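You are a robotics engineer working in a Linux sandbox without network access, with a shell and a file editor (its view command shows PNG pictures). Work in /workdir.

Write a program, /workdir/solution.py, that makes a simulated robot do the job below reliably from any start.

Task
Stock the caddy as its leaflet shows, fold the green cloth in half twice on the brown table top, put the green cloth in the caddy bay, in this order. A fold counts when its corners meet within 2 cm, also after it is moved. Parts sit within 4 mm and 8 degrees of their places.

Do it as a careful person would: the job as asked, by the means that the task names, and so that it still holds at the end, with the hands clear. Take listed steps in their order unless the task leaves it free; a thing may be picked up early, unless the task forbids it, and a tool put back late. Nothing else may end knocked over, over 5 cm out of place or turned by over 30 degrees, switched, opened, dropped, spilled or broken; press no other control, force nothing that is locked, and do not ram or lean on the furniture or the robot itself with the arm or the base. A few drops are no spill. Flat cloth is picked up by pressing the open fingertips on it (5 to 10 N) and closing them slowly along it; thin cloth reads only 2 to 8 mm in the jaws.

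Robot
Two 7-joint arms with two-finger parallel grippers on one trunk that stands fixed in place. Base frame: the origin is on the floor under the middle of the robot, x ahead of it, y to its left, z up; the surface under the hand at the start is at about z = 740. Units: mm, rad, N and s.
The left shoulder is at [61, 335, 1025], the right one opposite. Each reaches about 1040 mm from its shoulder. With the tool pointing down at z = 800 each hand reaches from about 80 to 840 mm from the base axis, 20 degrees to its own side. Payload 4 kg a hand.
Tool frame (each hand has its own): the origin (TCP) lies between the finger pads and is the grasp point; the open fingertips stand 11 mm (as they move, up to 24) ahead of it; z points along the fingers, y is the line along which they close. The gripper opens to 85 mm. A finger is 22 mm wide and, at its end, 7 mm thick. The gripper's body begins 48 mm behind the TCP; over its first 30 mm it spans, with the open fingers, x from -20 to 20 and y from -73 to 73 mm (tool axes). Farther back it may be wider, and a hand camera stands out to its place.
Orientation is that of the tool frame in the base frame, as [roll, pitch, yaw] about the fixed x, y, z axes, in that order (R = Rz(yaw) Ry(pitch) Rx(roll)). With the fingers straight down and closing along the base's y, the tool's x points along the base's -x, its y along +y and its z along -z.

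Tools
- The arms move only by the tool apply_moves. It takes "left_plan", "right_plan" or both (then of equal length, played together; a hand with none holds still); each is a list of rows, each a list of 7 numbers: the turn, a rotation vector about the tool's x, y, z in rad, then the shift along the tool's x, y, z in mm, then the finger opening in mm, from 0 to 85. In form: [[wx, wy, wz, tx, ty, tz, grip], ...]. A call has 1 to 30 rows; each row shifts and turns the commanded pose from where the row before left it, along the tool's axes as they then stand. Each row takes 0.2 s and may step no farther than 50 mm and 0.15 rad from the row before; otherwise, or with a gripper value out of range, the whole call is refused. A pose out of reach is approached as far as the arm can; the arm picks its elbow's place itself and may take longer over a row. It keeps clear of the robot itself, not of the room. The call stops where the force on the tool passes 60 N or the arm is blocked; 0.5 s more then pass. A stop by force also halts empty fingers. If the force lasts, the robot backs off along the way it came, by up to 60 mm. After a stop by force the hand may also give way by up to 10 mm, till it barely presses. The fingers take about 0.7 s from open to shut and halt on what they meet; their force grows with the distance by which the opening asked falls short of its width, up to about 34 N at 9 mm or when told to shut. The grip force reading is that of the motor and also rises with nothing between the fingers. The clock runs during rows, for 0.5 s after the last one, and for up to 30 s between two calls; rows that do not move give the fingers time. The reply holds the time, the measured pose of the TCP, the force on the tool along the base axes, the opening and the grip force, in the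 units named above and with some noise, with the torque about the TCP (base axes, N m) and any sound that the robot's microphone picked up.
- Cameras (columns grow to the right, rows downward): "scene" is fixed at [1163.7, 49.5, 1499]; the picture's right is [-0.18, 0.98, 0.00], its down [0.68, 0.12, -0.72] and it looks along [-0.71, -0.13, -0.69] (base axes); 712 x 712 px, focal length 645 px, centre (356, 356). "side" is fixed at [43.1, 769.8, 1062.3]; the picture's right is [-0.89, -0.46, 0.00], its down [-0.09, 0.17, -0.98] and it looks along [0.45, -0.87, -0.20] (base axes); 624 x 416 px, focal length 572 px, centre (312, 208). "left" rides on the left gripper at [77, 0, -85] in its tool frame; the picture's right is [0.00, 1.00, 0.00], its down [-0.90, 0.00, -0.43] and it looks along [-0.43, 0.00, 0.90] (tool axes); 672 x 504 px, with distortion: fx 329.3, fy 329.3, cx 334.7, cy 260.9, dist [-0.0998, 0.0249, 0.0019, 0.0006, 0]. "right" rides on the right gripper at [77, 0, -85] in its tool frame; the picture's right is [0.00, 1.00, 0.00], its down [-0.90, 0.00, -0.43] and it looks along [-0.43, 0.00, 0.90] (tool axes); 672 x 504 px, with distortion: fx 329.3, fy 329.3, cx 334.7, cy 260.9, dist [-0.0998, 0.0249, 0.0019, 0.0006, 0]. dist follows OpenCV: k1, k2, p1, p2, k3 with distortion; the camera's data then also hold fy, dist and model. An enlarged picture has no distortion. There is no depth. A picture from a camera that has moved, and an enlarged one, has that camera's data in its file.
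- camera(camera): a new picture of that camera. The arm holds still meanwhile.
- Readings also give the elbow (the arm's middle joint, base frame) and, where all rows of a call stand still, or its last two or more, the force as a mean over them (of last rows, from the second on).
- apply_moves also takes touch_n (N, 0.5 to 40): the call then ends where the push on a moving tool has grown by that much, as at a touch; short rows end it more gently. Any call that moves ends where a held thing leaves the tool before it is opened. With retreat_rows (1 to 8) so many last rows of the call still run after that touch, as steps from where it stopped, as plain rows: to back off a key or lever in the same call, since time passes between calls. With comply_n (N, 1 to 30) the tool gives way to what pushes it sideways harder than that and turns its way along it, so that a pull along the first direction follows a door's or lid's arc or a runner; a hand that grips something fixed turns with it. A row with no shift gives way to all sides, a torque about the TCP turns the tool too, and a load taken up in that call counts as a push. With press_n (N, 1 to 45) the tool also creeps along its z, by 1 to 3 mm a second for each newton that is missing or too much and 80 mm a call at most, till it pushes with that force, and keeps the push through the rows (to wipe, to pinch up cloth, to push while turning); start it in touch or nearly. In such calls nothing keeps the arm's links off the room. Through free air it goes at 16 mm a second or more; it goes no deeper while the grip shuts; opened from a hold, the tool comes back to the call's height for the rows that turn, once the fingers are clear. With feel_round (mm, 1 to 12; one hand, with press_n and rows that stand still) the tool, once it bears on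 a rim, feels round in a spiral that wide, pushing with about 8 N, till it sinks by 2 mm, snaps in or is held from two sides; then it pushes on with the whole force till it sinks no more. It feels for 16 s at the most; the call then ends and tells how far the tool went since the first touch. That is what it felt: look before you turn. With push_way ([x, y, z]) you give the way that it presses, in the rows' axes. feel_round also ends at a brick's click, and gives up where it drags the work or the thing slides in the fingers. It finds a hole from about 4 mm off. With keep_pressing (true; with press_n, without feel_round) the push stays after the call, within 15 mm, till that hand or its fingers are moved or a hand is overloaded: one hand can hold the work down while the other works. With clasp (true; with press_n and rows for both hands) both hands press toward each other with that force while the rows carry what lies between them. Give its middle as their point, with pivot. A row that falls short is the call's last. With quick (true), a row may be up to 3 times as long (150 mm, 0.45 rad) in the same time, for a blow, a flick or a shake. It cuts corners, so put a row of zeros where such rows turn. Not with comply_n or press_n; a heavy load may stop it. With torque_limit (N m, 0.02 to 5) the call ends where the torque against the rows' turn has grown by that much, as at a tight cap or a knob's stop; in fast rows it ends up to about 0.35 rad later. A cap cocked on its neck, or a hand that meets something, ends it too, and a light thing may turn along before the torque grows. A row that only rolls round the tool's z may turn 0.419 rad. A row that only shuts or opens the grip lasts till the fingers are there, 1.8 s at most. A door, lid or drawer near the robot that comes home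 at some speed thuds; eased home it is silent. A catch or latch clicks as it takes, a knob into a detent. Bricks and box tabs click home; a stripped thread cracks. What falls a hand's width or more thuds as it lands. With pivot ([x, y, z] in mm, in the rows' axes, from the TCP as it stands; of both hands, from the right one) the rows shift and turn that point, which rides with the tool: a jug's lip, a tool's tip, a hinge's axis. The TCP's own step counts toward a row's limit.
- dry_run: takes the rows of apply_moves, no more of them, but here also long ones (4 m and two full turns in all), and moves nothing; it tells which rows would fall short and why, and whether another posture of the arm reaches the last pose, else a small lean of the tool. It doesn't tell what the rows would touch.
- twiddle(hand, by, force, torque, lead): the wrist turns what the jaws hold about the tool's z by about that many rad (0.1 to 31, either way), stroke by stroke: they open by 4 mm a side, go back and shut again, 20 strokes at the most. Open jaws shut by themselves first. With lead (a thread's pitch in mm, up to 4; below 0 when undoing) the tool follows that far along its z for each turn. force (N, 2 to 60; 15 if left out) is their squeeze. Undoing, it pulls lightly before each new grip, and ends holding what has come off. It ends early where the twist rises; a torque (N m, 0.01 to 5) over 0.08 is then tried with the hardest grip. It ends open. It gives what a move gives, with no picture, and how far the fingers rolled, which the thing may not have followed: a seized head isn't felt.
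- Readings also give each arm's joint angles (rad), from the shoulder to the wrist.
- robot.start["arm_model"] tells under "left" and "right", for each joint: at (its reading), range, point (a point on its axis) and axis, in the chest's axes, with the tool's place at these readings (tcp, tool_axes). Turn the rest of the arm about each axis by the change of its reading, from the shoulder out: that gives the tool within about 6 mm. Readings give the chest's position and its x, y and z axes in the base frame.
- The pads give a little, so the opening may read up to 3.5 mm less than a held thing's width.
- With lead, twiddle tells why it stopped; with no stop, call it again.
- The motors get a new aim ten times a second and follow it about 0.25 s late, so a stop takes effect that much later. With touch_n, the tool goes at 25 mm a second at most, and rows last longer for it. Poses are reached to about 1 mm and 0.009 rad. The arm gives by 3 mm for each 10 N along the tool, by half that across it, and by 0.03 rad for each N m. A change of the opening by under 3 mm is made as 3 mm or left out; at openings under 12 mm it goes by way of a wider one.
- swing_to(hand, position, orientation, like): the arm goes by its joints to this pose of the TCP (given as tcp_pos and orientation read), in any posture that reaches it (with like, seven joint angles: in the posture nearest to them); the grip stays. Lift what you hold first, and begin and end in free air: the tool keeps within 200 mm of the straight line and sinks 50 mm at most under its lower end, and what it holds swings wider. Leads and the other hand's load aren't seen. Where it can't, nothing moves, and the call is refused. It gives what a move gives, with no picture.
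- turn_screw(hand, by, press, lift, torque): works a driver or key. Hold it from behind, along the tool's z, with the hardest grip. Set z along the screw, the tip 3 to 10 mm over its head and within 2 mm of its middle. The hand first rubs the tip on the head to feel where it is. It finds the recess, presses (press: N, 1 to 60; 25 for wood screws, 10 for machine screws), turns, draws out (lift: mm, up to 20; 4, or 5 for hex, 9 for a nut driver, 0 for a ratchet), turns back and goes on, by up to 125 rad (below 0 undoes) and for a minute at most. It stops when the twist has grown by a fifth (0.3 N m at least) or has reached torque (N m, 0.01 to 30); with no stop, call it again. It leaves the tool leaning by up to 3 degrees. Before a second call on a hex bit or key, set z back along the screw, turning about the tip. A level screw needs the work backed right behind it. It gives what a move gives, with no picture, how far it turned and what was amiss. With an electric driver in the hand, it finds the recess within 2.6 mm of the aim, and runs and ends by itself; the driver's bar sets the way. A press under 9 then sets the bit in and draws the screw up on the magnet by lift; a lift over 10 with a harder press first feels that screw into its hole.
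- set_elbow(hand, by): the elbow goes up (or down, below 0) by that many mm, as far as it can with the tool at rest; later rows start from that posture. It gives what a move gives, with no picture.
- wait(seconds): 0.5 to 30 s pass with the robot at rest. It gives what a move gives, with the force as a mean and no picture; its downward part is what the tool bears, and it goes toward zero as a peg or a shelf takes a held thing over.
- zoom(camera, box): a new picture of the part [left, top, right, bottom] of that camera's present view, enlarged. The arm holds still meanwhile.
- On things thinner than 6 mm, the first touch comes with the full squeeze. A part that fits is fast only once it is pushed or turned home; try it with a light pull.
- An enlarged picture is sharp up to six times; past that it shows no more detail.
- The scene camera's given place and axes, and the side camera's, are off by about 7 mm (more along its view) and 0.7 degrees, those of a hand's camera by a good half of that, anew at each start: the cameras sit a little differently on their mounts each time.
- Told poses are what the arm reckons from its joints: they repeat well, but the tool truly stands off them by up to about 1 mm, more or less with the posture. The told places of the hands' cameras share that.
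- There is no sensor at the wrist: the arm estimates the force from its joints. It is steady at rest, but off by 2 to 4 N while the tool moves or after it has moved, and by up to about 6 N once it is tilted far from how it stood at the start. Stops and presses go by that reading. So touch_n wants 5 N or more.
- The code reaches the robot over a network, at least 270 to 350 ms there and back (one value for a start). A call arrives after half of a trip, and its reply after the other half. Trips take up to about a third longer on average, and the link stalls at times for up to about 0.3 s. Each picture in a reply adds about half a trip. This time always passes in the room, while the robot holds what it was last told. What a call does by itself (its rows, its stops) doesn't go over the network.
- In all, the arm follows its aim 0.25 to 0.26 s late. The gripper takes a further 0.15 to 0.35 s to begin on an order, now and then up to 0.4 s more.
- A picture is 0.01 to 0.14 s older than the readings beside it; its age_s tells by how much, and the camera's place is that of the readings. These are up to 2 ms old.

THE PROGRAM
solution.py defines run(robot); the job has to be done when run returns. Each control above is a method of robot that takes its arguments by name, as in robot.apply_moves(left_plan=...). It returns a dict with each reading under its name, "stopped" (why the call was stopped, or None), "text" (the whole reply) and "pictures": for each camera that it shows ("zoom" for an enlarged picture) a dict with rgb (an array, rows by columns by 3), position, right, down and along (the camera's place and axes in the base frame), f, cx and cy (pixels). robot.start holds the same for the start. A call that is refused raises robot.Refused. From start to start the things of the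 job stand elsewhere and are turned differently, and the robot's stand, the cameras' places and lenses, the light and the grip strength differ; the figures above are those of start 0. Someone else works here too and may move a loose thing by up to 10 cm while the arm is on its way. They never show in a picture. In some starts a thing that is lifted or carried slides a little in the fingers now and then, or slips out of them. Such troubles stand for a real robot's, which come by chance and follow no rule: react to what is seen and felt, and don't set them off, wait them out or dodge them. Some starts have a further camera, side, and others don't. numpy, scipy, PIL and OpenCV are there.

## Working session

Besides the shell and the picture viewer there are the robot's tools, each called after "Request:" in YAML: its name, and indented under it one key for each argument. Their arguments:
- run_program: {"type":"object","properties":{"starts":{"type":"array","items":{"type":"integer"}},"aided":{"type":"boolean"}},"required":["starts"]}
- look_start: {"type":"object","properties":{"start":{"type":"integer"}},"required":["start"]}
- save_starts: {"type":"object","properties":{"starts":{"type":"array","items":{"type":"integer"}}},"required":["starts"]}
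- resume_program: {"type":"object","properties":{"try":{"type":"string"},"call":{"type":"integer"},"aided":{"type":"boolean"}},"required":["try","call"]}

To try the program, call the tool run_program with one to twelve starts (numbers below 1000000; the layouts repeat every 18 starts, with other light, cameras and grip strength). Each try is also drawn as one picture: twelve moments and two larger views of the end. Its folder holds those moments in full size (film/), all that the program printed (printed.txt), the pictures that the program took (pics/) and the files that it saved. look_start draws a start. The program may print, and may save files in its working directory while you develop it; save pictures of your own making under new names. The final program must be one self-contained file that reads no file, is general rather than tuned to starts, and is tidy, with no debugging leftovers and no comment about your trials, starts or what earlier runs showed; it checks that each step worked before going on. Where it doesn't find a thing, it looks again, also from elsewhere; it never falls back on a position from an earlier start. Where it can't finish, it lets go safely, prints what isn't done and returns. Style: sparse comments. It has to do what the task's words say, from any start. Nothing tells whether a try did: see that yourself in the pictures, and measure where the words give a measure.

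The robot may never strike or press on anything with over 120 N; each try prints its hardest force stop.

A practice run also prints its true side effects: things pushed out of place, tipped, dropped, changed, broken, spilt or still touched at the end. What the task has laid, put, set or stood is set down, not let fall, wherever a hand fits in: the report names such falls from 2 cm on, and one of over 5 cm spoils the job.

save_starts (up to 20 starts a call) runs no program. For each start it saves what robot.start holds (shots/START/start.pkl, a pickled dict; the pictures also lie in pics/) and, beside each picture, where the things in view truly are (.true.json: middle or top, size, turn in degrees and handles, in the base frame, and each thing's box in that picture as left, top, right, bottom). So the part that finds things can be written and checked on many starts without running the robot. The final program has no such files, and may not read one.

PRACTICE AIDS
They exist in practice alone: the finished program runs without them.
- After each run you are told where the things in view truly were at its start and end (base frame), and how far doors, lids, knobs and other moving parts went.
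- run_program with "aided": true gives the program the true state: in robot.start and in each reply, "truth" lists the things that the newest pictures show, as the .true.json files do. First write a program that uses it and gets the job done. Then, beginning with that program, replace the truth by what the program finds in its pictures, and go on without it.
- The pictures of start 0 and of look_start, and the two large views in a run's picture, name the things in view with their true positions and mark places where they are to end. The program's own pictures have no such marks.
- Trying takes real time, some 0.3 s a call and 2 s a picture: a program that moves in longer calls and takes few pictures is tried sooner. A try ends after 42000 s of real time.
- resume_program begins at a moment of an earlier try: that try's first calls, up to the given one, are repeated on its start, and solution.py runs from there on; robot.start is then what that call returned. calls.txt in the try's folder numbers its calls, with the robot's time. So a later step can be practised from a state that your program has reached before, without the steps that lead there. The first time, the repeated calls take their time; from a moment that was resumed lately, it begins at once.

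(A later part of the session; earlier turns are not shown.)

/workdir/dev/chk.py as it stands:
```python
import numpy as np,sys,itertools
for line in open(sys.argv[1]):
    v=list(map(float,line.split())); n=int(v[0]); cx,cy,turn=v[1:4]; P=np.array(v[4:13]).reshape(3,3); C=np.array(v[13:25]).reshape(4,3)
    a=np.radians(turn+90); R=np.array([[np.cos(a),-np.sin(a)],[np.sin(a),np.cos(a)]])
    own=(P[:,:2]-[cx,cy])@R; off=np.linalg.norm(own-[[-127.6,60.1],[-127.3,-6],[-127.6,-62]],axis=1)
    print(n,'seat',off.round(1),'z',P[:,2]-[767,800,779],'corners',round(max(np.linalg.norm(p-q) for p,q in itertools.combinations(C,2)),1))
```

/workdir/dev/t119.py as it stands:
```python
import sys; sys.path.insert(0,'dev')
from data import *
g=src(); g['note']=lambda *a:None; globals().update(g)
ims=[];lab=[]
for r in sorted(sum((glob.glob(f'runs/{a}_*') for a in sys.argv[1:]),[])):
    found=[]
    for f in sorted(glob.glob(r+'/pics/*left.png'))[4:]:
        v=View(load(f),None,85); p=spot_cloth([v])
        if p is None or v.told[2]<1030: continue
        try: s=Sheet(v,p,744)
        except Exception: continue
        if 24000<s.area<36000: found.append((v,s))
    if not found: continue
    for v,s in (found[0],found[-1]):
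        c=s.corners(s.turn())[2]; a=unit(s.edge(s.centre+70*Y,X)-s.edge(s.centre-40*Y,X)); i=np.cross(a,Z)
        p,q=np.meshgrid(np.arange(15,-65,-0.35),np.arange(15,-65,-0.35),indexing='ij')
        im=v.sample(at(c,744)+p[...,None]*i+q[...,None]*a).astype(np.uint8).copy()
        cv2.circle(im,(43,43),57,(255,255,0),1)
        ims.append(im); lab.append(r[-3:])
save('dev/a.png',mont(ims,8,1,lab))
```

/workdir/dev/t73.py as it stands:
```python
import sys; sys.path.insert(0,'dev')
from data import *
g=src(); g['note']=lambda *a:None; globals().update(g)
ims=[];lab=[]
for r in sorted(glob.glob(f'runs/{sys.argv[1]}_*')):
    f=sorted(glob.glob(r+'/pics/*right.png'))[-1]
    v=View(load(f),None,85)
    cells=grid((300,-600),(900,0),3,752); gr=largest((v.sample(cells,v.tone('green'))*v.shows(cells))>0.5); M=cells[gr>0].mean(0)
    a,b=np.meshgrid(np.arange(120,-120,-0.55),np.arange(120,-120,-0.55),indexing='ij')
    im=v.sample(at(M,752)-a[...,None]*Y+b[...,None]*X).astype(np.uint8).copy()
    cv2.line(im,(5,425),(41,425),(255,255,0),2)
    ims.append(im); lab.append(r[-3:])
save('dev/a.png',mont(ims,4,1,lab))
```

Request:
run_program:
  starts: [546,547,548,549,550,551,555,560,561,589,590,613]

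```text
start 546: the program ran to its end; ended at 373 s after 168 calls; force stops 0; side effects: none; picture: runs/062_start546/film.png
truly, at the start (base frame, mm): blue caddy middle [521.0, -358.0, 773.0], turned -84.0 degrees; filler tub middle [379.0, -185.0, 761.0], turned -3.0 degrees; roller sleeve middle [668.0, -192.0, 778.0], turned 33.0 degrees; stain bottle middle [540.0, -196.0, 773.0], turned -97.0 degrees; green cloth middle [526.0, 93.0, 741.0], its own corners [[371.0, -101.0, 741.0], [676.0, -91.0, 741.0], [672.0, 274.0, 741.0], [367.0, 264.0, 741.0]], 100% lying open; brown table top top [680.0, 175.0, 740.0], turned -90.0 degrees; caddy bay top [556.0, -354.0, 746.0], turned -84.0 degrees; white mailer right inner wall middle [490.0, 337.0, 741.0], turned to 0.0 degrees (shut 90.0, open 0.0); leaflet middle [855.0, -109.0, 873.0], turned -98.0 degrees; white mailer right wall top middle [490.0, 369.0, 741.0], turned to 0.0 degrees (shut 90.0, open 0.0)
truly, at the end (base frame, mm): blue caddy middle [521.0, -358.0, 773.0], turned -83.0 degrees; filler tub middle [388.0, -313.0, 767.0], turned -48.0 degrees; roller sleeve middle [395.0, -380.0, 800.0], turned -30.0 degrees; stain bottle middle [402.0, -436.0, 779.0], turned -16.0 degrees; green cloth middle [564.0, -358.0, 752.0], its own corners [[645.0, -270.0, 747.0], [637.0, -276.0, 752.0], [637.0, -273.0, 747.0], [632.0, -274.0, 749.0]], 27% lying open; brown table top top [680.0, 175.0, 740.0], turned -90.0 degrees; caddy bay top [556.0, -354.0, 746.0], turned -83.0 degrees; white mailer front wall middle [404.0, 520.0, 741.0], turned to 0.0 degrees (shut 90.0, open 0.0); white mailer right front ear middle [405.0, 410.0, 741.0], turned to -0.0 degrees (shut 90.0, open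 0.0); white mailer middle [490.0, 520.0, 741.0], turned -90.0 degrees; white mailer right outer wall middle [490.0, 402.0, 741.0], turned to -0.0 degrees (shut 90.0, open 0.0); white mailer left front ear middle [405.0, 630.0, 741.0], turned to -0.0 degrees (shut 90.0, open 0.0); white mailer right wall top middle [490.0, 369.0, 741.0], turned to 0.0 degrees (shut 90.0, open 0.0); white mailer right inner wall middle [490.0, 337.0, 741.0], turned to 0.0 degrees (shut 90.0, open 0.0); white mailer left outer wall middle [490.0, 638.0, 741.0], turned to -0.0 degrees (shut 90.0, open 0.0); white mailer back wall middle [576.0, 520.0, 741.0], turned to -0.0 degrees (shut 90.0, open 0.0)
truly, parts that move: white mailer right inner wall turns from 90 (shut) to 0 (open) degrees: 0 at the start, 0 to 0 on the way, 0 at the end; white mailer right wall top turns from 90 (shut) to 0 (open) degrees: 0 at the start, 0 to 0 on the way, 0 at the end; white mailer front wall turns from 90 (shut) to 0 (open) degrees: 0 at the start, 0 to 0 on the way, 0 at the end; white mailer right front ear turns from 90 (shut) to 0 (open) degrees: -0 at the start, -0 to -0 on the way, -0 at the end; white mailer right outer wall turns from 90 (shut) to 0 (open) degrees: -0 at the start, -0 to -0 on the way, -0 at the end; white mailer left front ear turns from 90 (shut) to 0 (open) degrees: -0 at the start, -0 to -0 on the way, -0 at the end; white mailer left outer wall turns from 90 (shut) to 0 (open) degrees: -0 at the start, -0 to -0 on the way, -0 at the end; white mailer back wall turns from 90 (shut) to 0 (open) degrees: -0 at the start, -0 to -0 on the way, -0 at the end

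start 547: the program ran to its end; ended at 294 s after 132 calls; force stops 0; side effects: none; picture: runs/062_start547/film.png
truly, at the start (base frame, mm): blue caddy middle [538.0, -224.0, 773.0], turned -89.0 degrees; filler tub middle [614.0, -35.0, 761.0], turned -85.0 degrees; roller sleeve middle [734.0, -25.0, 778.0], turned 23.0 degrees; stain bottle middle [514.0, -86.0, 773.0], turned -84.0 degrees; green cloth middle [544.0, 197.0, 741.0], its own corners [[389.0, 3.0, 741.0], [694.0, 13.0, 741.0], [690.0, 377.0, 741.0], [386.0, 368.0, 741.0]], 100% lying open; brown table top top [680.0, 325.0, 740.0], turned -90.0 degrees; caddy bay top [573.0, -223.0, 746.0], turned -89.0 degrees
truly, at the end (base frame, mm): blue caddy middle [538.0, -224.0, 773.0], turned -89.0 degrees; filler tub middle [409.0, -167.0, 767.0], turned -159.0 degrees; roller sleeve middle [410.0, -232.0, 800.0], turned 25.0 degrees; stain bottle middle [412.0, -289.0, 779.0], turned -81.0 degrees; green cloth middle [583.0, -232.0, 752.0], its own corners [[670.0, -150.0, 749.0], [659.0, -153.0, 752.0], [662.0, -154.0, 747.0], [658.0, -155.0, 749.0]], 26% lying open; brown table top top [680.0, 325.0, 740.0], turned -90.0 degrees; caddy bay top [573.0, -223.0, 746.0], turned -89.0 degrees; white mailer right front ear middle [405.0, 560.0, 741.0], turned to -0.0 degrees (shut 90.0, open 0.0); white mailer right inner wall middle [490.0, 487.0, 741.0], turned to 0.0 degrees (shut 90.0, open 0.0); white mailer right wall top middle [490.0, 519.0, 741.0], turned to 0.0 degrees (shut 90.0, open 0.0); white mailer right outer wall middle [490.0, 552.0, 741.0], turned to -0.0 degrees (shut 90.0, open 0.0); white mailer front wall middle [404.0, 670.0, 741.0], turned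 to 0.0 degrees (shut 90.0, open 0.0); white mailer right back ear middle [574.0, 560.0, 741.0], turned to 0.0 degrees (shut 90.0, open 0.0); white mailer middle [490.0, 670.0, 741.0], turned -90.0 degrees; white mailer back wall middle [576.0, 670.0, 741.0], turned to -0.0 degrees (shut 90.0, open 0.0); white mailer right lid wing middle [661.0, 572.0, 741.0], turned to 0.0 degrees (shut 90.0, open 0.0)
truly, parts that move: white mailer right front ear turns from 90 (shut) to 0 (open) degrees: -0 at the start, -0 to -0 on the way, -0 at the end; white mailer right inner wall turns from 90 (shut) to 0 (open) degrees: 0 at the start, 0 to 0 on the way, 0 at the end; white mailer right wall top turns from 90 (shut) to 0 (open) degrees: 0 at the start, 0 to 0 on the way, 0 at the end; white mailer right outer wall turns from 90 (shut) to 0 (open) degrees: -0 at the start, -0 to -0 on the way, -0 at the end; white mailer front wall turns from 90 (shut) to 0 (open) degrees: 0 at the start, 0 to 0 on the way, 0 at the end; white mailer right back ear turns from 90 (shut) to 0 (open) degrees: 0 at the start, 0 to 0 on the way, 0 at the end; white mailer back wall turns from 90 (shut) to 0 (open) degrees: -0 at the start, -0 to -0 on the way, -0 at the end; white mailer right lid wing turns from 90 (shut) to 0 (open) degrees: 0 at the start, 0 to 0 on the way, 0 at the end

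start 548: the program ran to its end; ended at 356 s after 164 calls; force stops 0; side effects: none; picture: runs/062_start548/film.png
truly, at the start (base frame, mm): blue caddy middle [556.0, -333.0, 773.0], turned -90.0 degrees; filler tub middle [455.0, -171.0, 761.0], turned -71.0 degrees; roller sleeve middle [569.0, -161.0, 778.0], turned -18.0 degrees; stain bottle middle [690.0, -115.0, 773.0], turned -45.0 degrees; green cloth middle [534.0, 130.0, 741.0], its own corners [[397.0, -77.0, 741.0], [700.0, -40.0, 741.0], [664.0, 323.0, 741.0], [361.0, 286.0, 741.0]], 100% lying open; brown table top top [680.0, 225.0, 740.0], turned -90.0 degrees; caddy bay top [591.0, -334.0, 746.0], turned -90.0 degrees; white mailer right inner wall middle [490.0, 387.0, 741.0], turned to 0.0 degrees (shut 90.0, open 0.0); leaflet middle [844.0, -114.0, 873.0], turned -90.0 degrees
truly, at the end (base frame, mm): blue caddy middle [556.0, -333.0, 773.0], turned -90.0 degrees; filler tub middle [430.0, -273.0, 767.0], turned 168.0 degrees; roller sleeve middle [429.0, -339.0, 800.0], turned -37.0 degrees; stain bottle middle [428.0, -396.0, 779.0], turned -89.0 degrees; green cloth middle [601.0, -340.0, 753.0], its own corners [[687.0, -257.0, 750.0], [677.0, -261.0, 752.0], [684.0, -264.0, 747.0], [679.0, -263.0, 749.0]], 26% lying open; brown table top top [680.0, 225.0, 740.0], turned -90.0 degrees; caddy bay top [591.0, -334.0, 746.0], turned -90.0 degrees; white mailer right front ear middle [405.0, 460.0, 741.0], turned to -0.0 degrees (shut 90.0, open 0.0); white mailer right inner wall middle [490.0, 387.0, 741.0], turned to 0.0 degrees (shut 90.0, open 0.0); white mailer left front ear middle [405.0, 680.0, 741.0], turned to -0.0 degrees (shut 90.0, open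 0.0); touch-up paint pot middle [420.0, 835.0, 755.0], turned -90.0 degrees
truly, parts that move: white mailer right inner wall turns from 90 (shut) to 0 (open) degrees: 0 at the start, 0 to 0 on the way, 0 at the end; white mailer right front ear turns from 90 (shut) to 0 (open) degrees: -0 at the start, -0 to -0 on the way, -0 at the end; white mailer front wall turns from 90 (shut) to 0 (open) degrees: 0 at the start, 0 to 0 on the way, 0 at the end; white mailer right outer wall turns from 90 (shut) to 0 (open) degrees: -0 at the start, -0 to -0 on the way, -0 at the end; white mailer right wall top turns from 90 (shut) to 0 (open) degrees: 0 at the start, 0 to 0 on the way, 0 at the end; white mailer right back ear turns from 90 (shut) to 0 (open) degrees: 0 at the start, 0 to 0 on the way, 0 at the end; white mailer left front ear turns from 90 (shut) to 0 (open) degrees: -0 at the start, -0 to -0 on the way, -0 at the end; white mailer back wall turns from 90 (shut) to 0 (open) degrees: -0 at the start, -0 to -0 on the way, -0 at the end

start 549: the program ran to its end; ended at 285 s after 132 calls; force stops 0; side effects: none; picture: runs/062_start549/film.png
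truly, at the start (base frame, mm): blue caddy middle [604.0, -321.0, 773.0], turned -92.0 degrees; filler tub middle [782.0, -122.0, 761.0], turned 38.0 degrees; roller sleeve middle [479.0, -118.0, 778.0], turned 3.0 degrees; stain bottle middle [594.0, -118.0, 773.0], turned 131.0 degrees; green cloth middle [594.0, 123.0, 741.0], its own corners [[485.0, -100.0, 741.0], [780.0, -24.0, 741.0], [697.0, 331.0, 741.0], [402.0, 255.0, 741.0]], 100% lying open; brown table top top [730.0, 225.0, 740.0], turned -90.0 degrees; caddy bay top [639.0, -322.0, 746.0], turned -92.0 degrees; white mailer right inner wall middle [540.0, 387.0, 741.0], turned to 0.0 degrees (shut 90.0, open 0.0)
truly, at the end (base frame, mm): blue caddy middle [604.0, -321.0, 773.0], turned -92.0 degrees; filler tub middle [478.0, -256.0, 767.0], turned -8.0 degrees; roller sleeve middle [476.0, -324.0, 800.0], turned -29.0 degrees; stain bottle middle [473.0, -379.0, 779.0], turned -156.0 degrees; green cloth middle [649.0, -331.0, 754.0], its own corners [[732.0, -245.0, 748.0], [725.0, -253.0, 752.0], [728.0, -253.0, 747.0], [724.0, -254.0, 749.0]], 25% lying open; brown table top top [730.0, 225.0, 740.0], turned -90.0 degrees; caddy bay top [638.0, -322.0, 746.0], turned -92.0 degrees; white mailer right front ear middle [455.0, 460.0, 741.0], turned to -0.0 degrees (shut 90.0, open 0.0); white mailer front wall middle [454.0, 570.0, 741.0], turned to 0.0 degrees (shut 90.0, open 0.0); white mailer right outer wall middle [540.0, 452.0, 741.0], turned to -0.0 degrees (shut 90.0, open 0.0); white mailer right wall top middle [540.0, 419.0, 741.0], turned to 0.0 degrees (shut 90.0, open 0.0); white mailer middle [540.0, 570.0, 741.0], turned -90.0 degrees; white mailer right inner wall middle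 [540.0, 387.0, 741.0], turned to 0.0 degrees (shut 90.0, open 0.0); white mailer right back ear middle [625.0, 460.0, 741.0], turned to 0.0 degrees (shut 90.0, open 0.0); white mailer left outer wall middle [540.0, 688.0, 741.0], turned to -0.0 degrees (shut 90.0, open 0.0); white mailer back wall middle [626.0, 570.0, 741.0], turned to -0.0 degrees (shut 90.0, open 0.0)
truly, parts that move: white mailer right inner wall turns from 90 (shut) to 0 (open) degrees: 0 at the start, 0 to 0 on the way, 0 at the end; white mailer right front ear turns from 90 (shut) to 0 (open) degrees: -0 at the start, -0 to -0 on the way, -0 at the end; white mailer front wall turns from 90 (shut) to 0 (open) degrees: 0 at the start, 0 to 0 on the way, 0 at the end; white mailer right outer wall turns from 90 (shut) to 0 (open) degrees: -0 at the start, -0 to -0 on the way, -0 at the end; white mailer right wall top turns from 90 (shut) to 0 (open) degrees: 0 at the start, 0 to 0 on the way, 0 at the end; white mailer left front ear turns from 90 (shut) to 0 (open) degrees: -0 at the start, -0 to -0 on the way, -0 at the end; white mailer right back ear turns from 90 (shut) to 0 (open) degrees: 0 at the start, 0 to 0 on the way, 0 at the end; white mailer back wall turns from 90 (shut) to 0 (open) degrees: -0 at the start, -0 to -0 on the way, -0 at the end

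start 550: the program ran to its end; ended at 300 s after 140 calls; force stops 0; side effects: none; picture: runs/062_start550/film.png
truly, at the start (base frame, mm): blue caddy middle [553.0, -318.0, 773.0], turned -89.0 degrees; filler tub middle [372.0, -129.0, 761.0], turned 5.0 degrees; roller sleeve middle [582.0, -113.0, 778.0], turned -75.0 degrees; stain bottle middle [433.0, -138.0, 773.0], turned -106.0 degrees; green cloth middle [544.0, 156.0, 741.0], its own corners [[371.0, -24.0, 741.0], [676.0, -41.0, 741.0], [705.0, 323.0, 741.0], [400.0, 340.0, 741.0]], 100% lying open; brown table top top [680.0, 225.0, 740.0], turned -90.0 degrees; caddy bay top [588.0, -318.0, 746.0], turned -89.0 degrees; white mailer right inner wall middle [490.0, 387.0, 741.0], turned to 0.0 degrees (shut 90.0, open 0.0)
truly, at the end (base frame, mm): blue caddy middle [553.0, -318.0, 773.0], turned -89.0 degrees; filler tub middle [423.0, -262.0, 767.0], turned -46.0 degrees; roller sleeve middle [425.0, -328.0, 800.0], turned -105.0 degrees; stain bottle middle [427.0, -384.0, 779.0], turned -44.0 degrees; green cloth middle [603.0, -323.0, 754.0], its own corners [[681.0, -233.0, 747.0], [674.0, -240.0, 753.0], [676.0, -240.0, 747.0], [670.0, -241.0, 748.0]], 25% lying open; brown table top top [680.0, 225.0, 740.0], turned -90.0 degrees; caddy bay top [587.0, -318.0, 746.0], turned -89.0 degrees; white mailer right front ear middle [405.0, 460.0, 741.0], turned to -0.0 degrees (shut 90.0, open 0.0); white mailer front wall middle [404.0, 570.0, 741.0], turned to 0.0 degrees (shut 90.0, open 0.0); white mailer right outer wall middle [490.0, 452.0, 741.0], turned to -0.0 degrees (shut 90.0, open 0.0); white mailer right wall top middle [490.0, 419.0, 741.0],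 turned to 0.0 degrees (shut 90.0, open 0.0); white mailer middle [490.0, 570.0, 741.0], turned -90.0 degrees; white mailer right inner wall middle [490.0, 387.0, 741.0], turned to 0.0 degrees (shut 90.0, open 0.0); white mailer right back ear middle [574.0, 460.0, 741.0], turned to 0.0 degrees (shut 90.0, open 0.0)
truly, parts that move: white mailer right inner wall turns from 90 (shut) to 0 (open) degrees: 0 at the start, 0 to 0 on the way, 0 at the end; white mailer right front ear turns from 90 (shut) to 0 (open) degrees: -0 at the start, -0 to -0 on the way, -0 at the end; white mailer front wall turns from 90 (shut) to 0 (open) degrees: 0 at the start, 0 to 0 on the way, 0 at the end; white mailer right outer wall turns from 90 (shut) to 0 (open) degrees: -0 at the start, -0 to -0 on the way, -0 at the end; white mailer right wall top turns from 90 (shut) to 0 (open) degrees: 0 at the start, 0 to 0 on the way, 0 at the end; white mailer right back ear turns from 90 (shut) to 0 (open) degrees: 0 at the start, 0 to 0 on the way, 0 at the end; white mailer back wall turns from 90 (shut) to 0 (open) degrees: -0 at the start, -0 to -0 on the way, -0 at the end; white mailer right lid wing turns from 90 (shut) to 0 (open) degrees: 0 at the start, 0 to 0 on the way, 0 at the end

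start 551: the program ran to its end; ended at 291 s after 132 calls; force stops 0; side effects: none; picture: runs/062_start551/film.png
truly, at the start (base frame, mm): blue caddy middle [550.0, -361.0, 773.0], turned -89.0 degrees; filler tub middle [467.0, -205.0, 761.0], turned -88.0 degrees; roller sleeve middle [606.0, -198.0, 778.0], turned -101.0 degrees; stain bottle middle [400.0, -214.0, 773.0], turned 140.0 degrees; green cloth middle [550.0, 95.0, 741.0], its own corners [[424.0, -119.0, 741.0], [724.0, -66.0, 741.0], [670.0, 294.0, 741.0], [369.0, 242.0, 741.0]], 100% lying open; brown table top top [680.0, 175.0, 740.0], turned -90.0 degrees; caddy bay top [585.0, -360.0, 746.0], turned -89.0 degrees; leaflet middle [874.0, -163.0, 873.0], turned -93.0 degrees
truly, at the end (base frame, mm): blue caddy middle [550.0, -361.0, 773.0], turned -89.0 degrees; filler tub middle [421.0, -304.0, 767.0], turned -154.0 degrees; roller sleeve middle [423.0, -370.0, 800.0], turned -114.0 degrees; stain bottle middle [424.0, -425.0, 779.0], turned -175.0 degrees; green cloth middle [596.0, -365.0, 754.0], its own corners [[678.0, -280.0, 748.0], [668.0, -286.0, 753.0], [672.0, -284.0, 747.0], [666.0, -284.0, 748.0]], 26% lying open; brown table top top [680.0, 175.0, 740.0], turned -90.0 degrees; caddy bay top [585.0, -360.0, 746.0], turned -89.0 degrees; white mailer front wall middle [404.0, 520.0, 741.0], turned to 0.0 degrees (shut 90.0, open 0.0); white mailer right front ear middle [405.0, 410.0, 741.0], turned to -0.0 degrees (shut 90.0, open 0.0); white mailer middle [490.0, 520.0, 741.0], turned -90.0 degrees; white mailer right outer wall middle [490.0, 402.0, 741.0], turned to -0.0 degrees (shut 90.0, open 0.0); white mailer left front ear middle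 [405.0, 630.0, 741.0], turned to -0.0 degrees (shut 90.0, open 0.0); white mailer right wall top middle [490.0, 369.0, 741.0], turned to 0.0 degrees (shut 90.0, open 0.0); white mailer right inner wall middle [490.0, 337.0, 741.0], turned to 0.0 degrees (shut 90.0, open 0.0); white mailer left outer wall middle [490.0, 638.0, 741.0], turned to -0.0 degrees (shut 90.0, open 0.0); white mailer back wall middle [576.0, 520.0, 741.0], turned to -0.0 degrees (shut 90.0, open 0.0)
truly, parts that move: white mailer front wall turns from 90 (shut) to 0 (open) degrees: 0 at the start, 0 to 0 on the way, 0 at the end; white mailer right front ear turns from 90 (shut) to 0 (open) degrees: -0 at the start, -0 to -0 on the way, -0 at the end; white mailer right outer wall turns from 90 (shut) to 0 (open) degrees: -0 at the start, -0 to -0 on the way, -0 at the end; white mailer left front ear turns from 90 (shut) to 0 (open) degrees: -0 at the start, -0 to -0 on the way, -0 at the end; white mailer right wall top turns from 90 (shut) to 0 (open) degrees: 0 at the start, 0 to 0 on the way, 0 at the end; white mailer right inner wall turns from 90 (shut) to 0 (open) degrees: 0 at the start, 0 to 0 on the way, 0 at the end; white mailer left outer wall turns from 90 (shut) to 0 (open) degrees: -0 at the start, -0 to -0 on the way, -0 at the end; white mailer back wall turns from 90 (shut) to 0 (open) degrees: -0 at the start, -0 to -0 on the way, -0 at the end

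start 555: the program ran to its end; ended at 305 s after 132 calls; force stops 0; side effects: none; picture: runs/062_start555/film.png
truly, at the start (base frame, mm): blue caddy middle [571.0, -253.0, 773.0], turned 90.0 degrees; filler tub middle [468.0, -81.0, 761.0], turned -104.0 degrees; roller sleeve middle [541.0, -69.0, 778.0], turned 39.0 degrees; stain bottle middle [703.0, -9.0, 774.0], turned -43.0 degrees; green cloth middle [593.0, 180.0, 741.0], its own corners [[430.0, -8.0, 741.0], [734.0, -10.0, 741.0], [745.0, 354.0, 741.0], [442.0, 357.0, 741.0]], 100% lying open; brown table top top [680.0, 275.0, 740.0], turned -90.0 degrees; caddy bay top [536.0, -253.0, 746.0], turned 90.0 degrees; white mailer right inner wall middle [490.0, 437.0, 741.0], turned to 0.0 degrees (shut 90.0, open 0.0); white mailer right wall top middle [490.0, 469.0, 741.0], turned to 0.0 degrees (shut 90.0, open 0.0); white mailer right outer wall middle [490.0, 502.0, 741.0], turned to -0.0 degrees (shut 90.0, open 0.0)
truly, at the end (base frame, mm): blue caddy middle [571.0, -254.0, 773.0], turned 90.0 degrees; filler tub middle [699.0, -314.0, 767.0], turned 1.0 degrees; roller sleeve middle [698.0, -249.0, 800.0], turned 166.0 degrees; stain bottle middle [699.0, -193.0, 779.0], turned -156.0 degrees; green cloth middle [550.0, -262.0, 755.0], its own corners [[626.0, -172.0, 747.0], [624.0, -183.0, 752.0], [620.0, -182.0, 747.0], [616.0, -184.0, 749.0]], 24% lying open; brown table top top [680.0, 275.0, 740.0], turned -90.0 degrees; caddy bay top [536.0, -253.0, 746.0], turned 90.0 degrees; white mailer right front ear middle [405.0, 510.0, 741.0], turned to -0.0 degrees (shut 90.0, open 0.0); white mailer right wall top middle [490.0, 469.0, 741.0], turned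 to 0.0 degrees (shut 90.0, open 0.0); white mailer right outer wall middle [490.0, 502.0, 741.0], turned to -0.0 degrees (shut 90.0, open 0.0); white mailer right inner wall middle [490.0, 437.0, 741.0], turned to 0.0 degrees (shut 90.0, open 0.0); white mailer front wall middle [404.0, 620.0, 741.0], turned to 0.0 degrees (shut 90.0, open 0.0); white mailer middle [490.0, 620.0, 741.0], turned -90.0 degrees; white mailer right back ear middle [574.0, 510.0, 741.0], turned to 0.0 degrees (shut 90.0, open 0.0); white mailer back wall middle [576.0, 620.0, 741.0], turned to -0.0 degrees (shut 90.0, open 0.0); white mailer left front ear middle [405.0, 730.0, 741.0], turned to -0.0 degrees (shut 90.0, open 0.0)
truly, parts that move: white mailer right inner wall turns from 90 (shut) to 0 (open) degrees: 0 at the start, 0 to 0 on the way, 0 at the end; white mailer right wall top turns from 90 (shut) to 0 (open) degrees: 0 at the start, 0 to 0 on the way, 0 at the end; white mailer right outer wall turns from 90 (shut) to 0 (open) degrees: -0 at the start, -0 to -0 on the way, -0 at the end; white mailer right front ear turns from 90 (shut) to 0 (open) degrees: -0 at the start, -0 to -0 on the way, -0 at the end; white mailer front wall turns from 90 (shut) to 0 (open) degrees: 0 at the start, 0 to 0 on the way, 0 at the end; white mailer right back ear turns from 90 (shut) to 0 (open) degrees: 0 at the start, 0 to 0 on the way, 0 at the end; white mailer back wall turns from 90 (shut) to 0 (open) degrees: -0 at the start, -0 to -0 on the way, -0 at the end; white mailer left front ear turns from 90 (shut) to 0 (open) degrees: -0 at the start, -0 to -0 on the way, -0 at the end

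start 560: the program ran to its end; ended at 323 s after 137 calls; force stops 0; side effects: none; picture: runs/062_start560/film.png
truly, at the start (base frame, mm): blue caddy middle [559.0, -338.0, 773.0], turned 87.0 degrees; filler tub middle [486.0, -115.0, 761.0], turned -24.0 degrees; roller sleeve middle [725.0, -141.0, 778.0], turned 81.0 degrees; stain bottle middle [561.0, -146.0, 773.0], turned -150.0 degrees; green cloth middle [531.0, 128.0, 741.0], its own corners [[332.0, -22.0, 741.0], [630.0, -87.0, 741.0], [716.0, 267.0, 741.0], [418.0, 332.0, 741.0]], 100% lying open; brown table top top [680.0, 225.0, 740.0], turned -90.0 degrees; caddy bay top [524.0, -336.0, 746.0], turned 87.0 degrees; white mailer right inner wall middle [490.0, 387.0, 741.0], turned to 0.0 degrees (shut 90.0, open 0.0); white mailer right wall top middle [490.0, 419.0, 741.0], turned to 0.0 degrees (shut 90.0, open 0.0); leaflet middle [874.0, -209.0, 873.0], turned -86.0 degrees; white mailer right outer wall middle [490.0, 452.0, 741.0], turned to -0.0 degrees (shut 90.0, open 0.0); white mailer right back ear middle [574.0, 460.0, 741.0], turned to 0.0 degrees (shut 90.0, open 0.0); white mailer right front ear middle [405.0, 460.0, 741.0], turned to -0.0 degrees (shut 90.0, open 0.0); white mailer right lid wing middle [661.0, 472.0, 741.0], turned to 0.0 degrees (shut 90.0, open 0.0)
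truly, at the end (base frame, mm): blue caddy middle [558.0, -338.0, 773.0], turned 87.0 degrees; filler tub middle [682.0, -404.0, 767.0], turned 91.0 degrees; roller sleeve middle [686.0, -339.0, 800.0], turned 149.0 degrees; stain bottle middle [689.0, -283.0, 779.0], turned 100.0 degrees; green cloth middle [534.0, -340.0, 755.0], its own corners [[621.0, -259.0, 747.0], [613.0, -267.0, 754.0], [614.0, -266.0, 747.0], [608.0, -266.0, 749.0]], 25% lying open; brown table top top [680.0, 225.0, 740.0], turned -90.0 degrees; caddy bay top [523.0, -336.0, 746.0], turned 87.0 degrees; white mailer right front ear middle [405.0, 460.0, 741.0], turned to -0.0 degrees (shut 90.0, open 0.0); white mailer front wall middle [404.0, 570.0, 741.0], turned to 0.0 degrees (shut 90.0, open 0.0); white mailer right outer wall middle [490.0, 452.0, 741.0], turned to -0.0 degrees (shut 90.0, open 0.0); white mailer right wall top middle [490.0, 419.0, 741.0], turned to 0.0 degrees (shut 90.0, open 0.0); white mailer middle [490.0, 570.0, 741.0], turned -90.0 degrees; white mailer right inner wall middle [490.0, 387.0, 741.0], turned to 0.0 degrees (shut 90.0, open 0.0); white mailer left front ear middle [405.0, 680.0, 741.0], turned to -0.0 degrees (shut 90.0, open 0.0); white mailer left outer wall middle [490.0, 688.0, 741.0], turned to -0.0 degrees (shut 90.0, open 0.0); white mailer right lid wing middle [661.0, 472.0, 741.0], turned to 0.0 degrees (shut 90.0, open 0.0)
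truly, parts that move: white mailer right inner wall turns from 90 (shut) to 0 (open) degrees: 0 at the start, 0 to 0 on the way, 0 at the end; white mailer right wall top turns from 90 (shut) to 0 (open) degrees: 0 at the start, 0 to 0 on the way, 0 at the end; white mailer right outer wall turns from 90 (shut) to 0 (open) degrees: -0 at the start, -0 to -0 on the way, -0 at the end; white mailer right back ear turns from 90 (shut) to 0 (open) degrees: 0 at the start, 0 to 0 on the way, 0 at the end; white mailer right front ear turns from 90 (shut) to 0 (open) degrees: -0 at the start, -0 to -0 on the way, -0 at the end; white mailer right lid wing turns from 90 (shut) to 0 (open) degrees: 0 at the start, 0 to 0 on the way, 0 at the end; white mailer front wall turns from 90 (shut) to 0 (open) degrees: 0 at the start, 0 to 0 on the way, 0 at the end; white mailer left front ear turns from 90 (shut) to 0 (open) degrees: -0 at the start, -0 to -0 on the way, -0 at the end

start 561: the program ran to its end; ended at 306 s after 132 calls; force stops 0; side effects: none; picture: runs/062_start561/film.png
truly, at the start (base frame, mm): blue caddy middle [586.0, -272.0, 773.0], turned 98.0 degrees; filler tub middle [480.0, -79.0, 761.0], turned -69.0 degrees; roller sleeve middle [788.0, -63.0, 778.0], turned -115.0 degrees; stain bottle middle [580.0, -102.0, 773.0], turned 115.0 degrees; green cloth middle [553.0, 152.0, 741.0], its own corners [[400.0, -44.0, 741.0], [705.0, -30.0, 741.0], [697.0, 334.0, 741.0], [393.0, 321.0, 741.0]], 100% lying open; brown table top top [730.0, 275.0, 740.0], turned -90.0 degrees; caddy bay top [551.0, -276.0, 746.0], turned 98.0 degrees
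truly, at the end (base frame, mm): blue caddy middle [586.0, -272.0, 773.0], turned 98.0 degrees; filler tub middle [720.0, -314.0, 767.0], turned 43.0 degrees; roller sleeve middle [711.0, -248.0, 800.0], turned 163.0 degrees; stain bottle middle [703.0, -194.0, 779.0], turned 1.0 degrees; green cloth middle [563.0, -281.0, 756.0], its own corners [[636.0, -186.0, 747.0], [629.0, -195.0, 750.0], [625.0, -195.0, 747.0], [621.0, -197.0, 749.0]], 23% lying open; brown table top top [730.0, 275.0, 740.0], turned -90.0 degrees; caddy bay top [551.0, -277.0, 746.0], turned 98.0 degrees; white mailer right front ear middle [455.0, 510.0, 741.0], turned to -0.0 degrees (shut 90.0, open 0.0); white mailer front wall middle [454.0, 620.0, 741.0], turned to 0.0 degrees (shut 90.0, open 0.0); white mailer right wall top middle [540.0, 469.0, 741.0], turned to 0.0 degrees (shut 90.0, open 0.0); white mailer right outer wall middle [540.0, 502.0, 741.0], turned to -0.0 degrees (shut 90.0, open 0.0); white mailer right inner wall middle [540.0, 437.0, 741.0], turned to 0.0 degrees (shut 90.0, open 0.0); white mailer middle [540.0, 620.0, 741.0], turned -90.0 degrees; white mailer right back ear middle [624.0, 510.0, 741.0], turned to 0.0 degrees (shut 90.0, open 0.0); white mailer left front ear middle [455.0, 730.0, 741.0], turned to -0.0 degrees (shut 90.0, open 0.0); white mailer back wall middle [626.0, 620.0, 741.0], turned to -0.0 degrees (shut 90.0, open 0.0)
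truly, parts that move: white mailer right front ear turns from 90 (shut) to 0 (open) degrees: -0 at the start, -0 to -0 on the way, -0 at the end; white mailer front wall turns from 90 (shut) to 0 (open) degrees: 0 at the start, 0 to 0 on the way, 0 at the end; white mailer right wall top turns from 90 (shut) to 0 (open) degrees: 0 at the start, 0 to 0 on the way, 0 at the end; white mailer right outer wall turns from 90 (shut) to 0 (open) degrees: -0 at the start, -0 to -0 on the way, -0 at the end; white mailer right inner wall turns from 90 (shut) to 0 (open) degrees: 0 at the start, 0 to 0 on the way, 0 at the end; white mailer right back ear turns from 90 (shut) to 0 (open) degrees: 0 at the start, 0 to 0 on the way, 0 at the end; white mailer left front ear turns from 90 (shut) to 0 (open) degrees: -0 at the start, -0 to -0 on the way, -0 at the end; white mailer back wall turns from 90 (shut) to 0 (open) degrees: -0 at the start, -0 to -0 on the way, -0 at the end

start 589: the program ran to its end; ended at 297 s after 132 calls; force stops 0; side effects: none; picture: runs/062_start589/film.png
truly, at the start (base frame, mm): blue caddy middle [600.0, -366.0, 773.0], turned -93.0 degrees; filler tub middle [566.0, -213.0, 761.0], turned -97.0 degrees; roller sleeve middle [642.0, -174.0, 778.0], turned 138.0 degrees; stain bottle middle [476.0, -198.0, 773.0], turned 135.0 degrees; green cloth middle [586.0, 109.0, 741.0], its own corners [[454.0, -101.0, 741.0], [756.0, -57.0, 741.0], [711.0, 305.0, 741.0], [409.0, 261.0, 741.0]], 100% lying open; brown table top top [730.0, 175.0, 740.0], turned -90.0 degrees; caddy bay top [635.0, -368.0, 746.0], turned -93.0 degrees; white mailer right inner wall middle [540.0, 337.0, 741.0], turned to 0.0 degrees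 (shut 90.0, open 0.0)
truly, at the end (base frame, mm): blue caddy middle [600.0, -366.0, 773.0], turned -93.0 degrees; filler tub middle [476.0, -299.0, 767.0], turned 163.0 degrees; roller sleeve middle [472.0, -364.0, 800.0], turned 119.0 degrees; stain bottle middle [470.0, -422.0, 779.0], turned -177.0 degrees; green cloth middle [643.0, -373.0, 751.0], its own corners [[735.0, -299.0, 749.0], [726.0, -302.0, 753.0], [733.0, -302.0, 747.0], [728.0, -303.0, 749.0]], 26% lying open; brown table top top [730.0, 175.0, 740.0], turned -90.0 degrees; caddy bay top [635.0, -368.0, 746.0], turned -93.0 degrees; white mailer front wall middle [454.0, 520.0, 741.0], turned to 0.0 degrees (shut 90.0, open 0.0); white mailer right front ear middle [455.0, 410.0, 741.0], turned to -0.0 degrees (shut 90.0, open 0.0); white mailer middle [540.0, 520.0, 741.0], turned -90.0 degrees; white mailer left front ear middle [455.0, 630.0, 741.0], turned to -0.0 degrees (shut 90.0, open 0.0); white mailer right outer wall middle [540.0, 402.0, 741.0], turned to -0.0 degrees (shut 90.0, open 0.0); white mailer right wall top middle [540.0, 369.0, 741.0], turned to 0.0 degrees (shut 90.0, open 0.0); white mailer right inner wall middle [540.0, 337.0, 741.0], turned to 0.0 degrees (shut 90.0, open 0.0); white mailer left outer wall middle [540.0, 638.0, 741.0], turned to -0.0 degrees (shut 90.0, open 0.0); white mailer back wall middle [626.0, 520.0, 741.0], turned to -0.0 degrees (shut 90.0, open 0.0)
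truly, parts that move: white mailer right inner wall turns from 90 (shut) to 0 (open) degrees: 0 at the start, 0 to 0 on the way, 0 at the end; white mailer front wall turns from 90 (shut) to 0 (open) degrees: 0 at the start, 0 to 0 on the way, 0 at the end; white mailer right front ear turns from 90 (shut) to 0 (open) degrees: -0 at the start, -0 to -0 on the way, -0 at the end; white mailer right outer wall turns from 90 (shut) to 0 (open) degrees: -0 at the start, -0 to -0 on the way, -0 at the end; white mailer right wall top turns from 90 (shut) to 0 (open) degrees: 0 at the start, 0 to 0 on the way, 0 at the end; white mailer left outer wall turns from 90 (shut) to 0 (open) degrees: -0 at the start, -0 to -0 on the way, -0 at the end; white mailer back wall turns from 90 (shut) to 0 (open) degrees: -0 at the start, -0 to -0 on the way, -0 at the end; white mailer right back ear turns from 90 (shut) to 0 (open) degrees: 0 at the start, 0 to 0 on the way, 0 at the end

start 590: the program ran to its end; ended at 309 s after 132 calls; force stops 0; side effects: none; picture: runs/062_start590/film.png
truly, at the start (base frame, mm): blue caddy middle [668.0, -265.0, 773.0], turned -90.0 degrees; filler tub middle [498.0, -110.0, 761.0], turned -163.0 degrees; roller sleeve middle [829.0, -106.0, 778.0], turned -6.0 degrees; stain bottle middle [622.0, -122.0, 773.0], turned 12.0 degrees; green cloth middle [609.0, 202.0, 741.0], its own corners [[465.0, 0.0, 741.0], [769.0, 27.0, 741.0], [745.0, 391.0, 741.0], [441.0, 364.0, 741.0]], 100% lying open; brown table top top [780.0, 275.0, 740.0], turned -90.0 degrees; caddy bay top [703.0, -266.0, 746.0], turned -90.0 degrees; white mailer right inner wall middle [590.0, 437.0, 741.0], turned to 0.0 degrees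 (shut 90.0, open 0.0); white mailer right wall top middle [590.0, 469.0, 741.0], turned to 0.0 degrees (shut 90.0, open 0.0); white mailer right front ear middle [505.0, 510.0, 741.0], turned to -0.0 degrees (shut 90.0, open 0.0); white mailer right outer wall middle [590.0, 502.0, 741.0], turned to -0.0 degrees (shut 90.0, open 0.0)
truly, at the end (base frame, mm): blue caddy middle [668.0, -265.0, 773.0], turned -90.0 degrees; filler tub middle [541.0, -205.0, 767.0], turned 91.0 degrees; roller sleeve middle [539.0, -271.0, 800.0], turned -21.0 degrees; stain bottle middle [541.0, -328.0, 779.0], turned 28.0 degrees; green cloth middle [715.0, -276.0, 754.0], its own corners [[801.0, -196.0, 748.0], [792.0, -199.0, 751.0], [792.0, -196.0, 747.0], [788.0, -197.0, 748.0]], 26% lying open; brown table top top [780.0, 275.0, 740.0], turned -90.0 degrees; caddy bay top [703.0, -266.0, 746.0], turned -90.0 degrees; white mailer right front ear middle [505.0, 510.0, 741.0], turned to -0.0 degrees (shut 90.0, open 0.0); white mailer front wall middle [504.0, 620.0, 741.0], turned to 0.0 degrees (shut 90.0, open 0.0); white mailer right wall top middle [590.0, 469.0, 741.0], turned to 0.0 degrees (shut 90.0, open 0.0); white mailer right outer wall middle [590.0, 502.0, 741.0], turned to -0.0 degrees (shut 90.0, open 0.0); white mailer right inner wall middle [590.0, 437.0, 741.0], turned to 0.0 degrees (shut 90.0, open 0.0); white mailer middle [590.0, 620.0, 741.0], turned -90.0 degrees; white mailer left front ear middle [505.0, 730.0, 741.0], turned to -0.0 degrees (shut 90.0, open 0.0); white mailer right back ear middle [674.0, 510.0, 741.0], turned to 0.0 degrees (shut 90.0, open 0.0); white mailer back wall middle [676.0, 620.0, 741.0], turned to -0.0 degrees (shut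 90.0, open 0.0)
truly, parts that move: white mailer right inner wall turns from 90 (shut) to 0 (open) degrees: 0 at the start, 0 to 0 on the way, 0 at the end; white mailer right wall top turns from 90 (shut) to 0 (open) degrees: 0 at the start, 0 to 0 on the way, 0 at the end; white mailer right front ear turns from 90 (shut) to 0 (open) degrees: -0 at the start, -0 to -0 on the way, -0 at the end; white mailer right outer wall turns from 90 (shut) to 0 (open) degrees: -0 at the start, -0 to -0 on the way, -0 at the end; white mailer front wall turns from 90 (shut) to 0 (open) degrees: 0 at the start, 0 to 0 on the way, 0 at the end; white mailer left front ear turns from 90 (shut) to 0 (open) degrees: -0 at the start, -0 to -0 on the way, -0 at the end; white mailer right back ear turns from 90 (shut) to 0 (open) degrees: 0 at the start, 0 to 0 on the way, 0 at the end; white mailer back wall turns from 90 (shut) to 0 (open) degrees: -0 at the start, -0 to -0 on the way, -0 at the end

start 613: the program ran to its end; ended at 326 s after 144 calls; force stops 0; side effects: none; picture: runs/062_start613/film.png
truly, at the start (base frame, mm): blue caddy middle [617.0, -213.0, 773.0], turned -86.0 degrees; filler tub middle [536.0, -36.0, 761.0], turned -29.0 degrees; roller sleeve middle [692.0, -16.0, 778.0], turned 94.0 degrees; stain bottle middle [608.0, -17.0, 773.0], turned 150.0 degrees; green cloth middle [673.0, 227.0, 742.0], its own corners [[555.0, 15.0, 741.0], [810.0, 69.0, 741.0], [796.0, 418.0, 742.0], [495.0, 375.0, 741.0]], 99% lying open; brown table top top [780.0, 325.0, 740.0], turned -90.0 degrees; caddy bay top [652.0, -211.0, 746.0], turned -86.0 degrees; white mailer right inner wall middle [590.0, 487.0, 741.0], turned to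 0.0 degrees (shut 90.0, open 0.0); white mailer right wall top middle [590.0, 519.0, 741.0], turned to 0.0 degrees (shut 90.0, open 0.0); white mailer right front ear middle [505.0, 560.0, 741.0], turned to -0.0 degrees (shut 90.0, open 0.0); white mailer right outer wall middle [590.0, 552.0, 741.0], turned to -0.0 degrees (shut 90.0, open 0.0)
truly, at the end (base frame, mm): blue caddy middle [617.0, -213.0, 773.0], turned -86.0 degrees; filler tub middle [486.0, -162.0, 767.0], turned -33.0 degrees; roller sleeve middle [490.0, -228.0, 800.0], turned 68.0 degrees; stain bottle middle [493.0, -284.0, 779.0], turned -147.0 degrees; green cloth middle [658.0, -212.0, 751.0], its own corners [[745.0, -134.0, 749.0], [736.0, -136.0, 752.0], [740.0, -135.0, 747.0], [737.0, -135.0, 749.0]], 27% lying open; brown table top top [780.0, 325.0, 740.0], turned -90.0 degrees; caddy bay top [652.0, -211.0, 746.0], turned -86.0 degrees; white mailer right front ear middle [505.0, 560.0, 741.0], turned to -0.0 degrees (shut 90.0, open 0.0); white mailer right inner wall middle [590.0, 487.0, 741.0], turned to 0.0 degrees (shut 90.0, open 0.0); white mailer right wall top middle [590.0, 519.0, 741.0], turned to 0.0 degrees (shut 90.0, open 0.0); white mailer right outer wall middle [590.0, 552.0, 741.0], turned to -0.0 degrees (shut 90.0, open 0.0); white mailer middle [590.0, 670.0, 741.0], turned -90.0 degrees; white mailer right back ear middle [674.0, 560.0, 741.0], turned to 0.0 degrees (shut 90.0, open 0.0); white mailer back wall middle [676.0, 670.0, 741.0], turned to -0.0 degrees (shut 90.0, open 0.0)
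truly, parts that move: white mailer right inner wall turns from 90 (shut) to 0 (open) degrees: 0 at the start, 0 to 0 on the way, 0 at the end; white mailer right wall top turns from 90 (shut) to 0 (open) degrees: 0 at the start, 0 to 0 on the way, 0 at the end; white mailer right front ear turns from 90 (shut) to 0 (open) degrees: -0 at the start, -0 to -0 on the way, -0 at the end; white mailer right outer wall turns from 90 (shut) to 0 (open) degrees: -0 at the start, -0 to -0 on the way, -0 at the end; white mailer front wall turns from 90 (shut) to 0 (open) degrees: 0 at the start, 0 to 0 on the way, 0 at the end; white mailer right back ear turns from 90 (shut) to 0 (open) degrees: 0 at the start, 0 to 0 on the way, 0 at the end; white mailer back wall turns from 90 (shut) to 0 (open) degrees: -0 at the start, -0 to -0 on the way, -0 at the end; white mailer right lid wing turns from 90 (shut) to 0 (open) degrees: 0 at the start, 0 to 0 on the way, 0 at the end
```

```bash
cd /workdir; cat > dev/r062.txt <<'EOF'
546 521 -358 -83 388 -313 767 395 -380 800 402 -436 779 645 -270 747 637 -276 752 637 -273 747 632 -274 749
547 538 -224 -89 409 -167 767 410 -232 800 412 -289 779 670 -150 749 659 -153 752 662 -154 747 658 -155 749
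548 556 -333 -90 430 -273 767 429 -339 800 428 -396 779 687 -257 750 677 -261 752 684 -264 747 679 -263 749
549 604 -321 -92 478 -256 767 476 -324 800 473 -379 779 732 -245 748 725 -253 752 728 -253 747 724 -254 749
550 553 -318 -89 423 -262 767 425 -328 800 427 -384 779 681 -233 747 674 -240 753 676 -240 747 670 -241 748
551 550 -361 -89 421 -304 767 423 -370 800 424 -425 779 678 -280 748 668 -286 753 672 -284 747 666 -284 748
555 571 -254 90 699 -314 767 698 -249 800 699 -193 779 626 -172 747 624 -183 752 620 -182 747 616 -184 749
560 558 -338 87 682 -404 767 686 -339 800 689 -283 779 621 -259 747 613 -267 754 614 -266 747 608 -266 749
561 586 -272 98 720 -314 767 711 -248 800 703 -194 779 636 -186 747 629 -195 750 625 -195 747 621 -197 749
589 600 -366 -93 476 -299 767 472 -364 800 470 -422 779 735 -299 749 726 -302 753 733 -302 747 728 -303 749
590 668 -265 -90 541 -205 767 539 -271 800 541 -328 779 801 -196 748 792 -199 751 792 -196 747 788 -197 748
613 617 -213 -86 486 -162 767 490 -228 800 493 -284 779 745 -134 749 736 -136 752 740 -135 747 737 -135 749
EOF
python3 dev/chk.py dev/r062.txt; wc -c runs/062_*/printed.txt | tail -13; python3 dev/t111.py 062; python3 dev/t73.py 062; cp dev/a.png dev/c.png; python3 dev/t119.py 062; cp dev/a.png dev/b.png
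```

```text
546 seat [1.3 0.7 0.9] z [0. 0. 0.] corners 13.7
547 seat [0.9 0.9 0.9] z [0. 0. 0.] corners 13.0
548 seat [1.6 0.3 1.1] z [0. 0. 0.] corners 11.0
549 seat [0.8 1.6 1.4] z [0. 0. 0.] corners 12.1
550 seat [2.3 2.  1.9] z [0. 0. 0.] corners 13.6
551 seat [0.9 0.8 0.5] z [0. 0. 0.] corners 12.7
555 seat [0.4 1.  1.1] z [0. 0. 0.] corners 15.7
560 seat [0.7 0.7 0.4] z [0. 0. 0.] corners 14.9
561 seat [0.8 0.4 1.4] z [0. 0. 0.] corners 18.7
589 seat [0.4 1.4 1. ] z [0. 0. 0.] corners 10.3
590 seat [0.6 1.7 1.2] z [0. 0. 0.] corners 13.0
613 seat [0.5 0.4 1.1] z [0. 0. 0.] corners 9.7
0 runs/062_start546/printed.txt
0 runs/062_start547/printed.txt
0 runs/062_start548/printed.txt
0 runs/062_start549/printed.txt
0 runs/062_start550/printed.txt
0 runs/062_start551/printed.txt
0 runs/062_start555/printed.txt
0 runs/062_start560/printed.txt
0 runs/062_start561/printed.txt
0 runs/062_start589/printed.txt
0 runs/062_start590/printed.txt
0 runs/062_start613/printed.txt
0 total
062 546  6  22.5  13.7   0.7   6.5  -1.6  13.5   3.0  -0.5  -4.5   9.0   0.1  -5.1
062 547  7  13.0  13.0  -2.2   5.0  -2.8  12.7  -1.5  -2.8  -1.0  11.4   0.3  -4.1
062 548  8  28.8  11.0  -4.5   0.7  -5.6   8.3  -3.4  -6.8  -3.5  10.2  -1.3  -4.9
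062 549  9  14.2  12.1  -4.1   3.1  -7.7   9.2  -0.4  -3.0  -6.9   8.1   0.4  -4.1
062 550 10  14.8  13.6  -3.1   5.1  -5.9  12.2  -0.4  -2.0  -5.6   8.1  -0.1  -6.1
062 551 11  24.5  12.7  -0.3   4.1  -1.8  12.5   1.3  -4.3  -4.1  10.9  -1.1  -5.9
062 555 15   6.5  15.7  -3.8   8.0  -9.5  12.4   1.9   3.7 -10.3   4.4   1.1  -4.3
062 560  2   9.2  14.9  -2.3   6.3  -5.4  13.7   0.9  -1.1  -7.0   8.9  -0.7  -6.0
062 561  3  10.2  18.7  -3.1  10.5  -7.2  17.1   0.9   3.9  -7.1   8.9   1.0  -4.4
062 589 13  27.8  10.3  -2.0   0.1  -3.8   7.1  -0.2  -7.0  -2.8   9.1   0.9  -5.0
062 590 14  16.8  13.0   2.0   6.3   1.0  13.0   3.0  -0.4  -1.6   9.3   0.4  -4.1
062 613  1  25.5   9.7   0.2   2.0  -0.3   8.1   0.6  -4.1  -1.2   9.1  -0.3  -3.0
           crease own   u     s  | inner     | outer     | c0-c1     | c3-c2
            17.8  13.2  -1.9   4.8  -4.2  11.7   0.5  -2.0  -4.6   8.9   0.1  -4.8
             7.4   2.4   2.0   2.9   3.1   2.8   1.7   3.3   2.7   1.7   0.7   0.9
```

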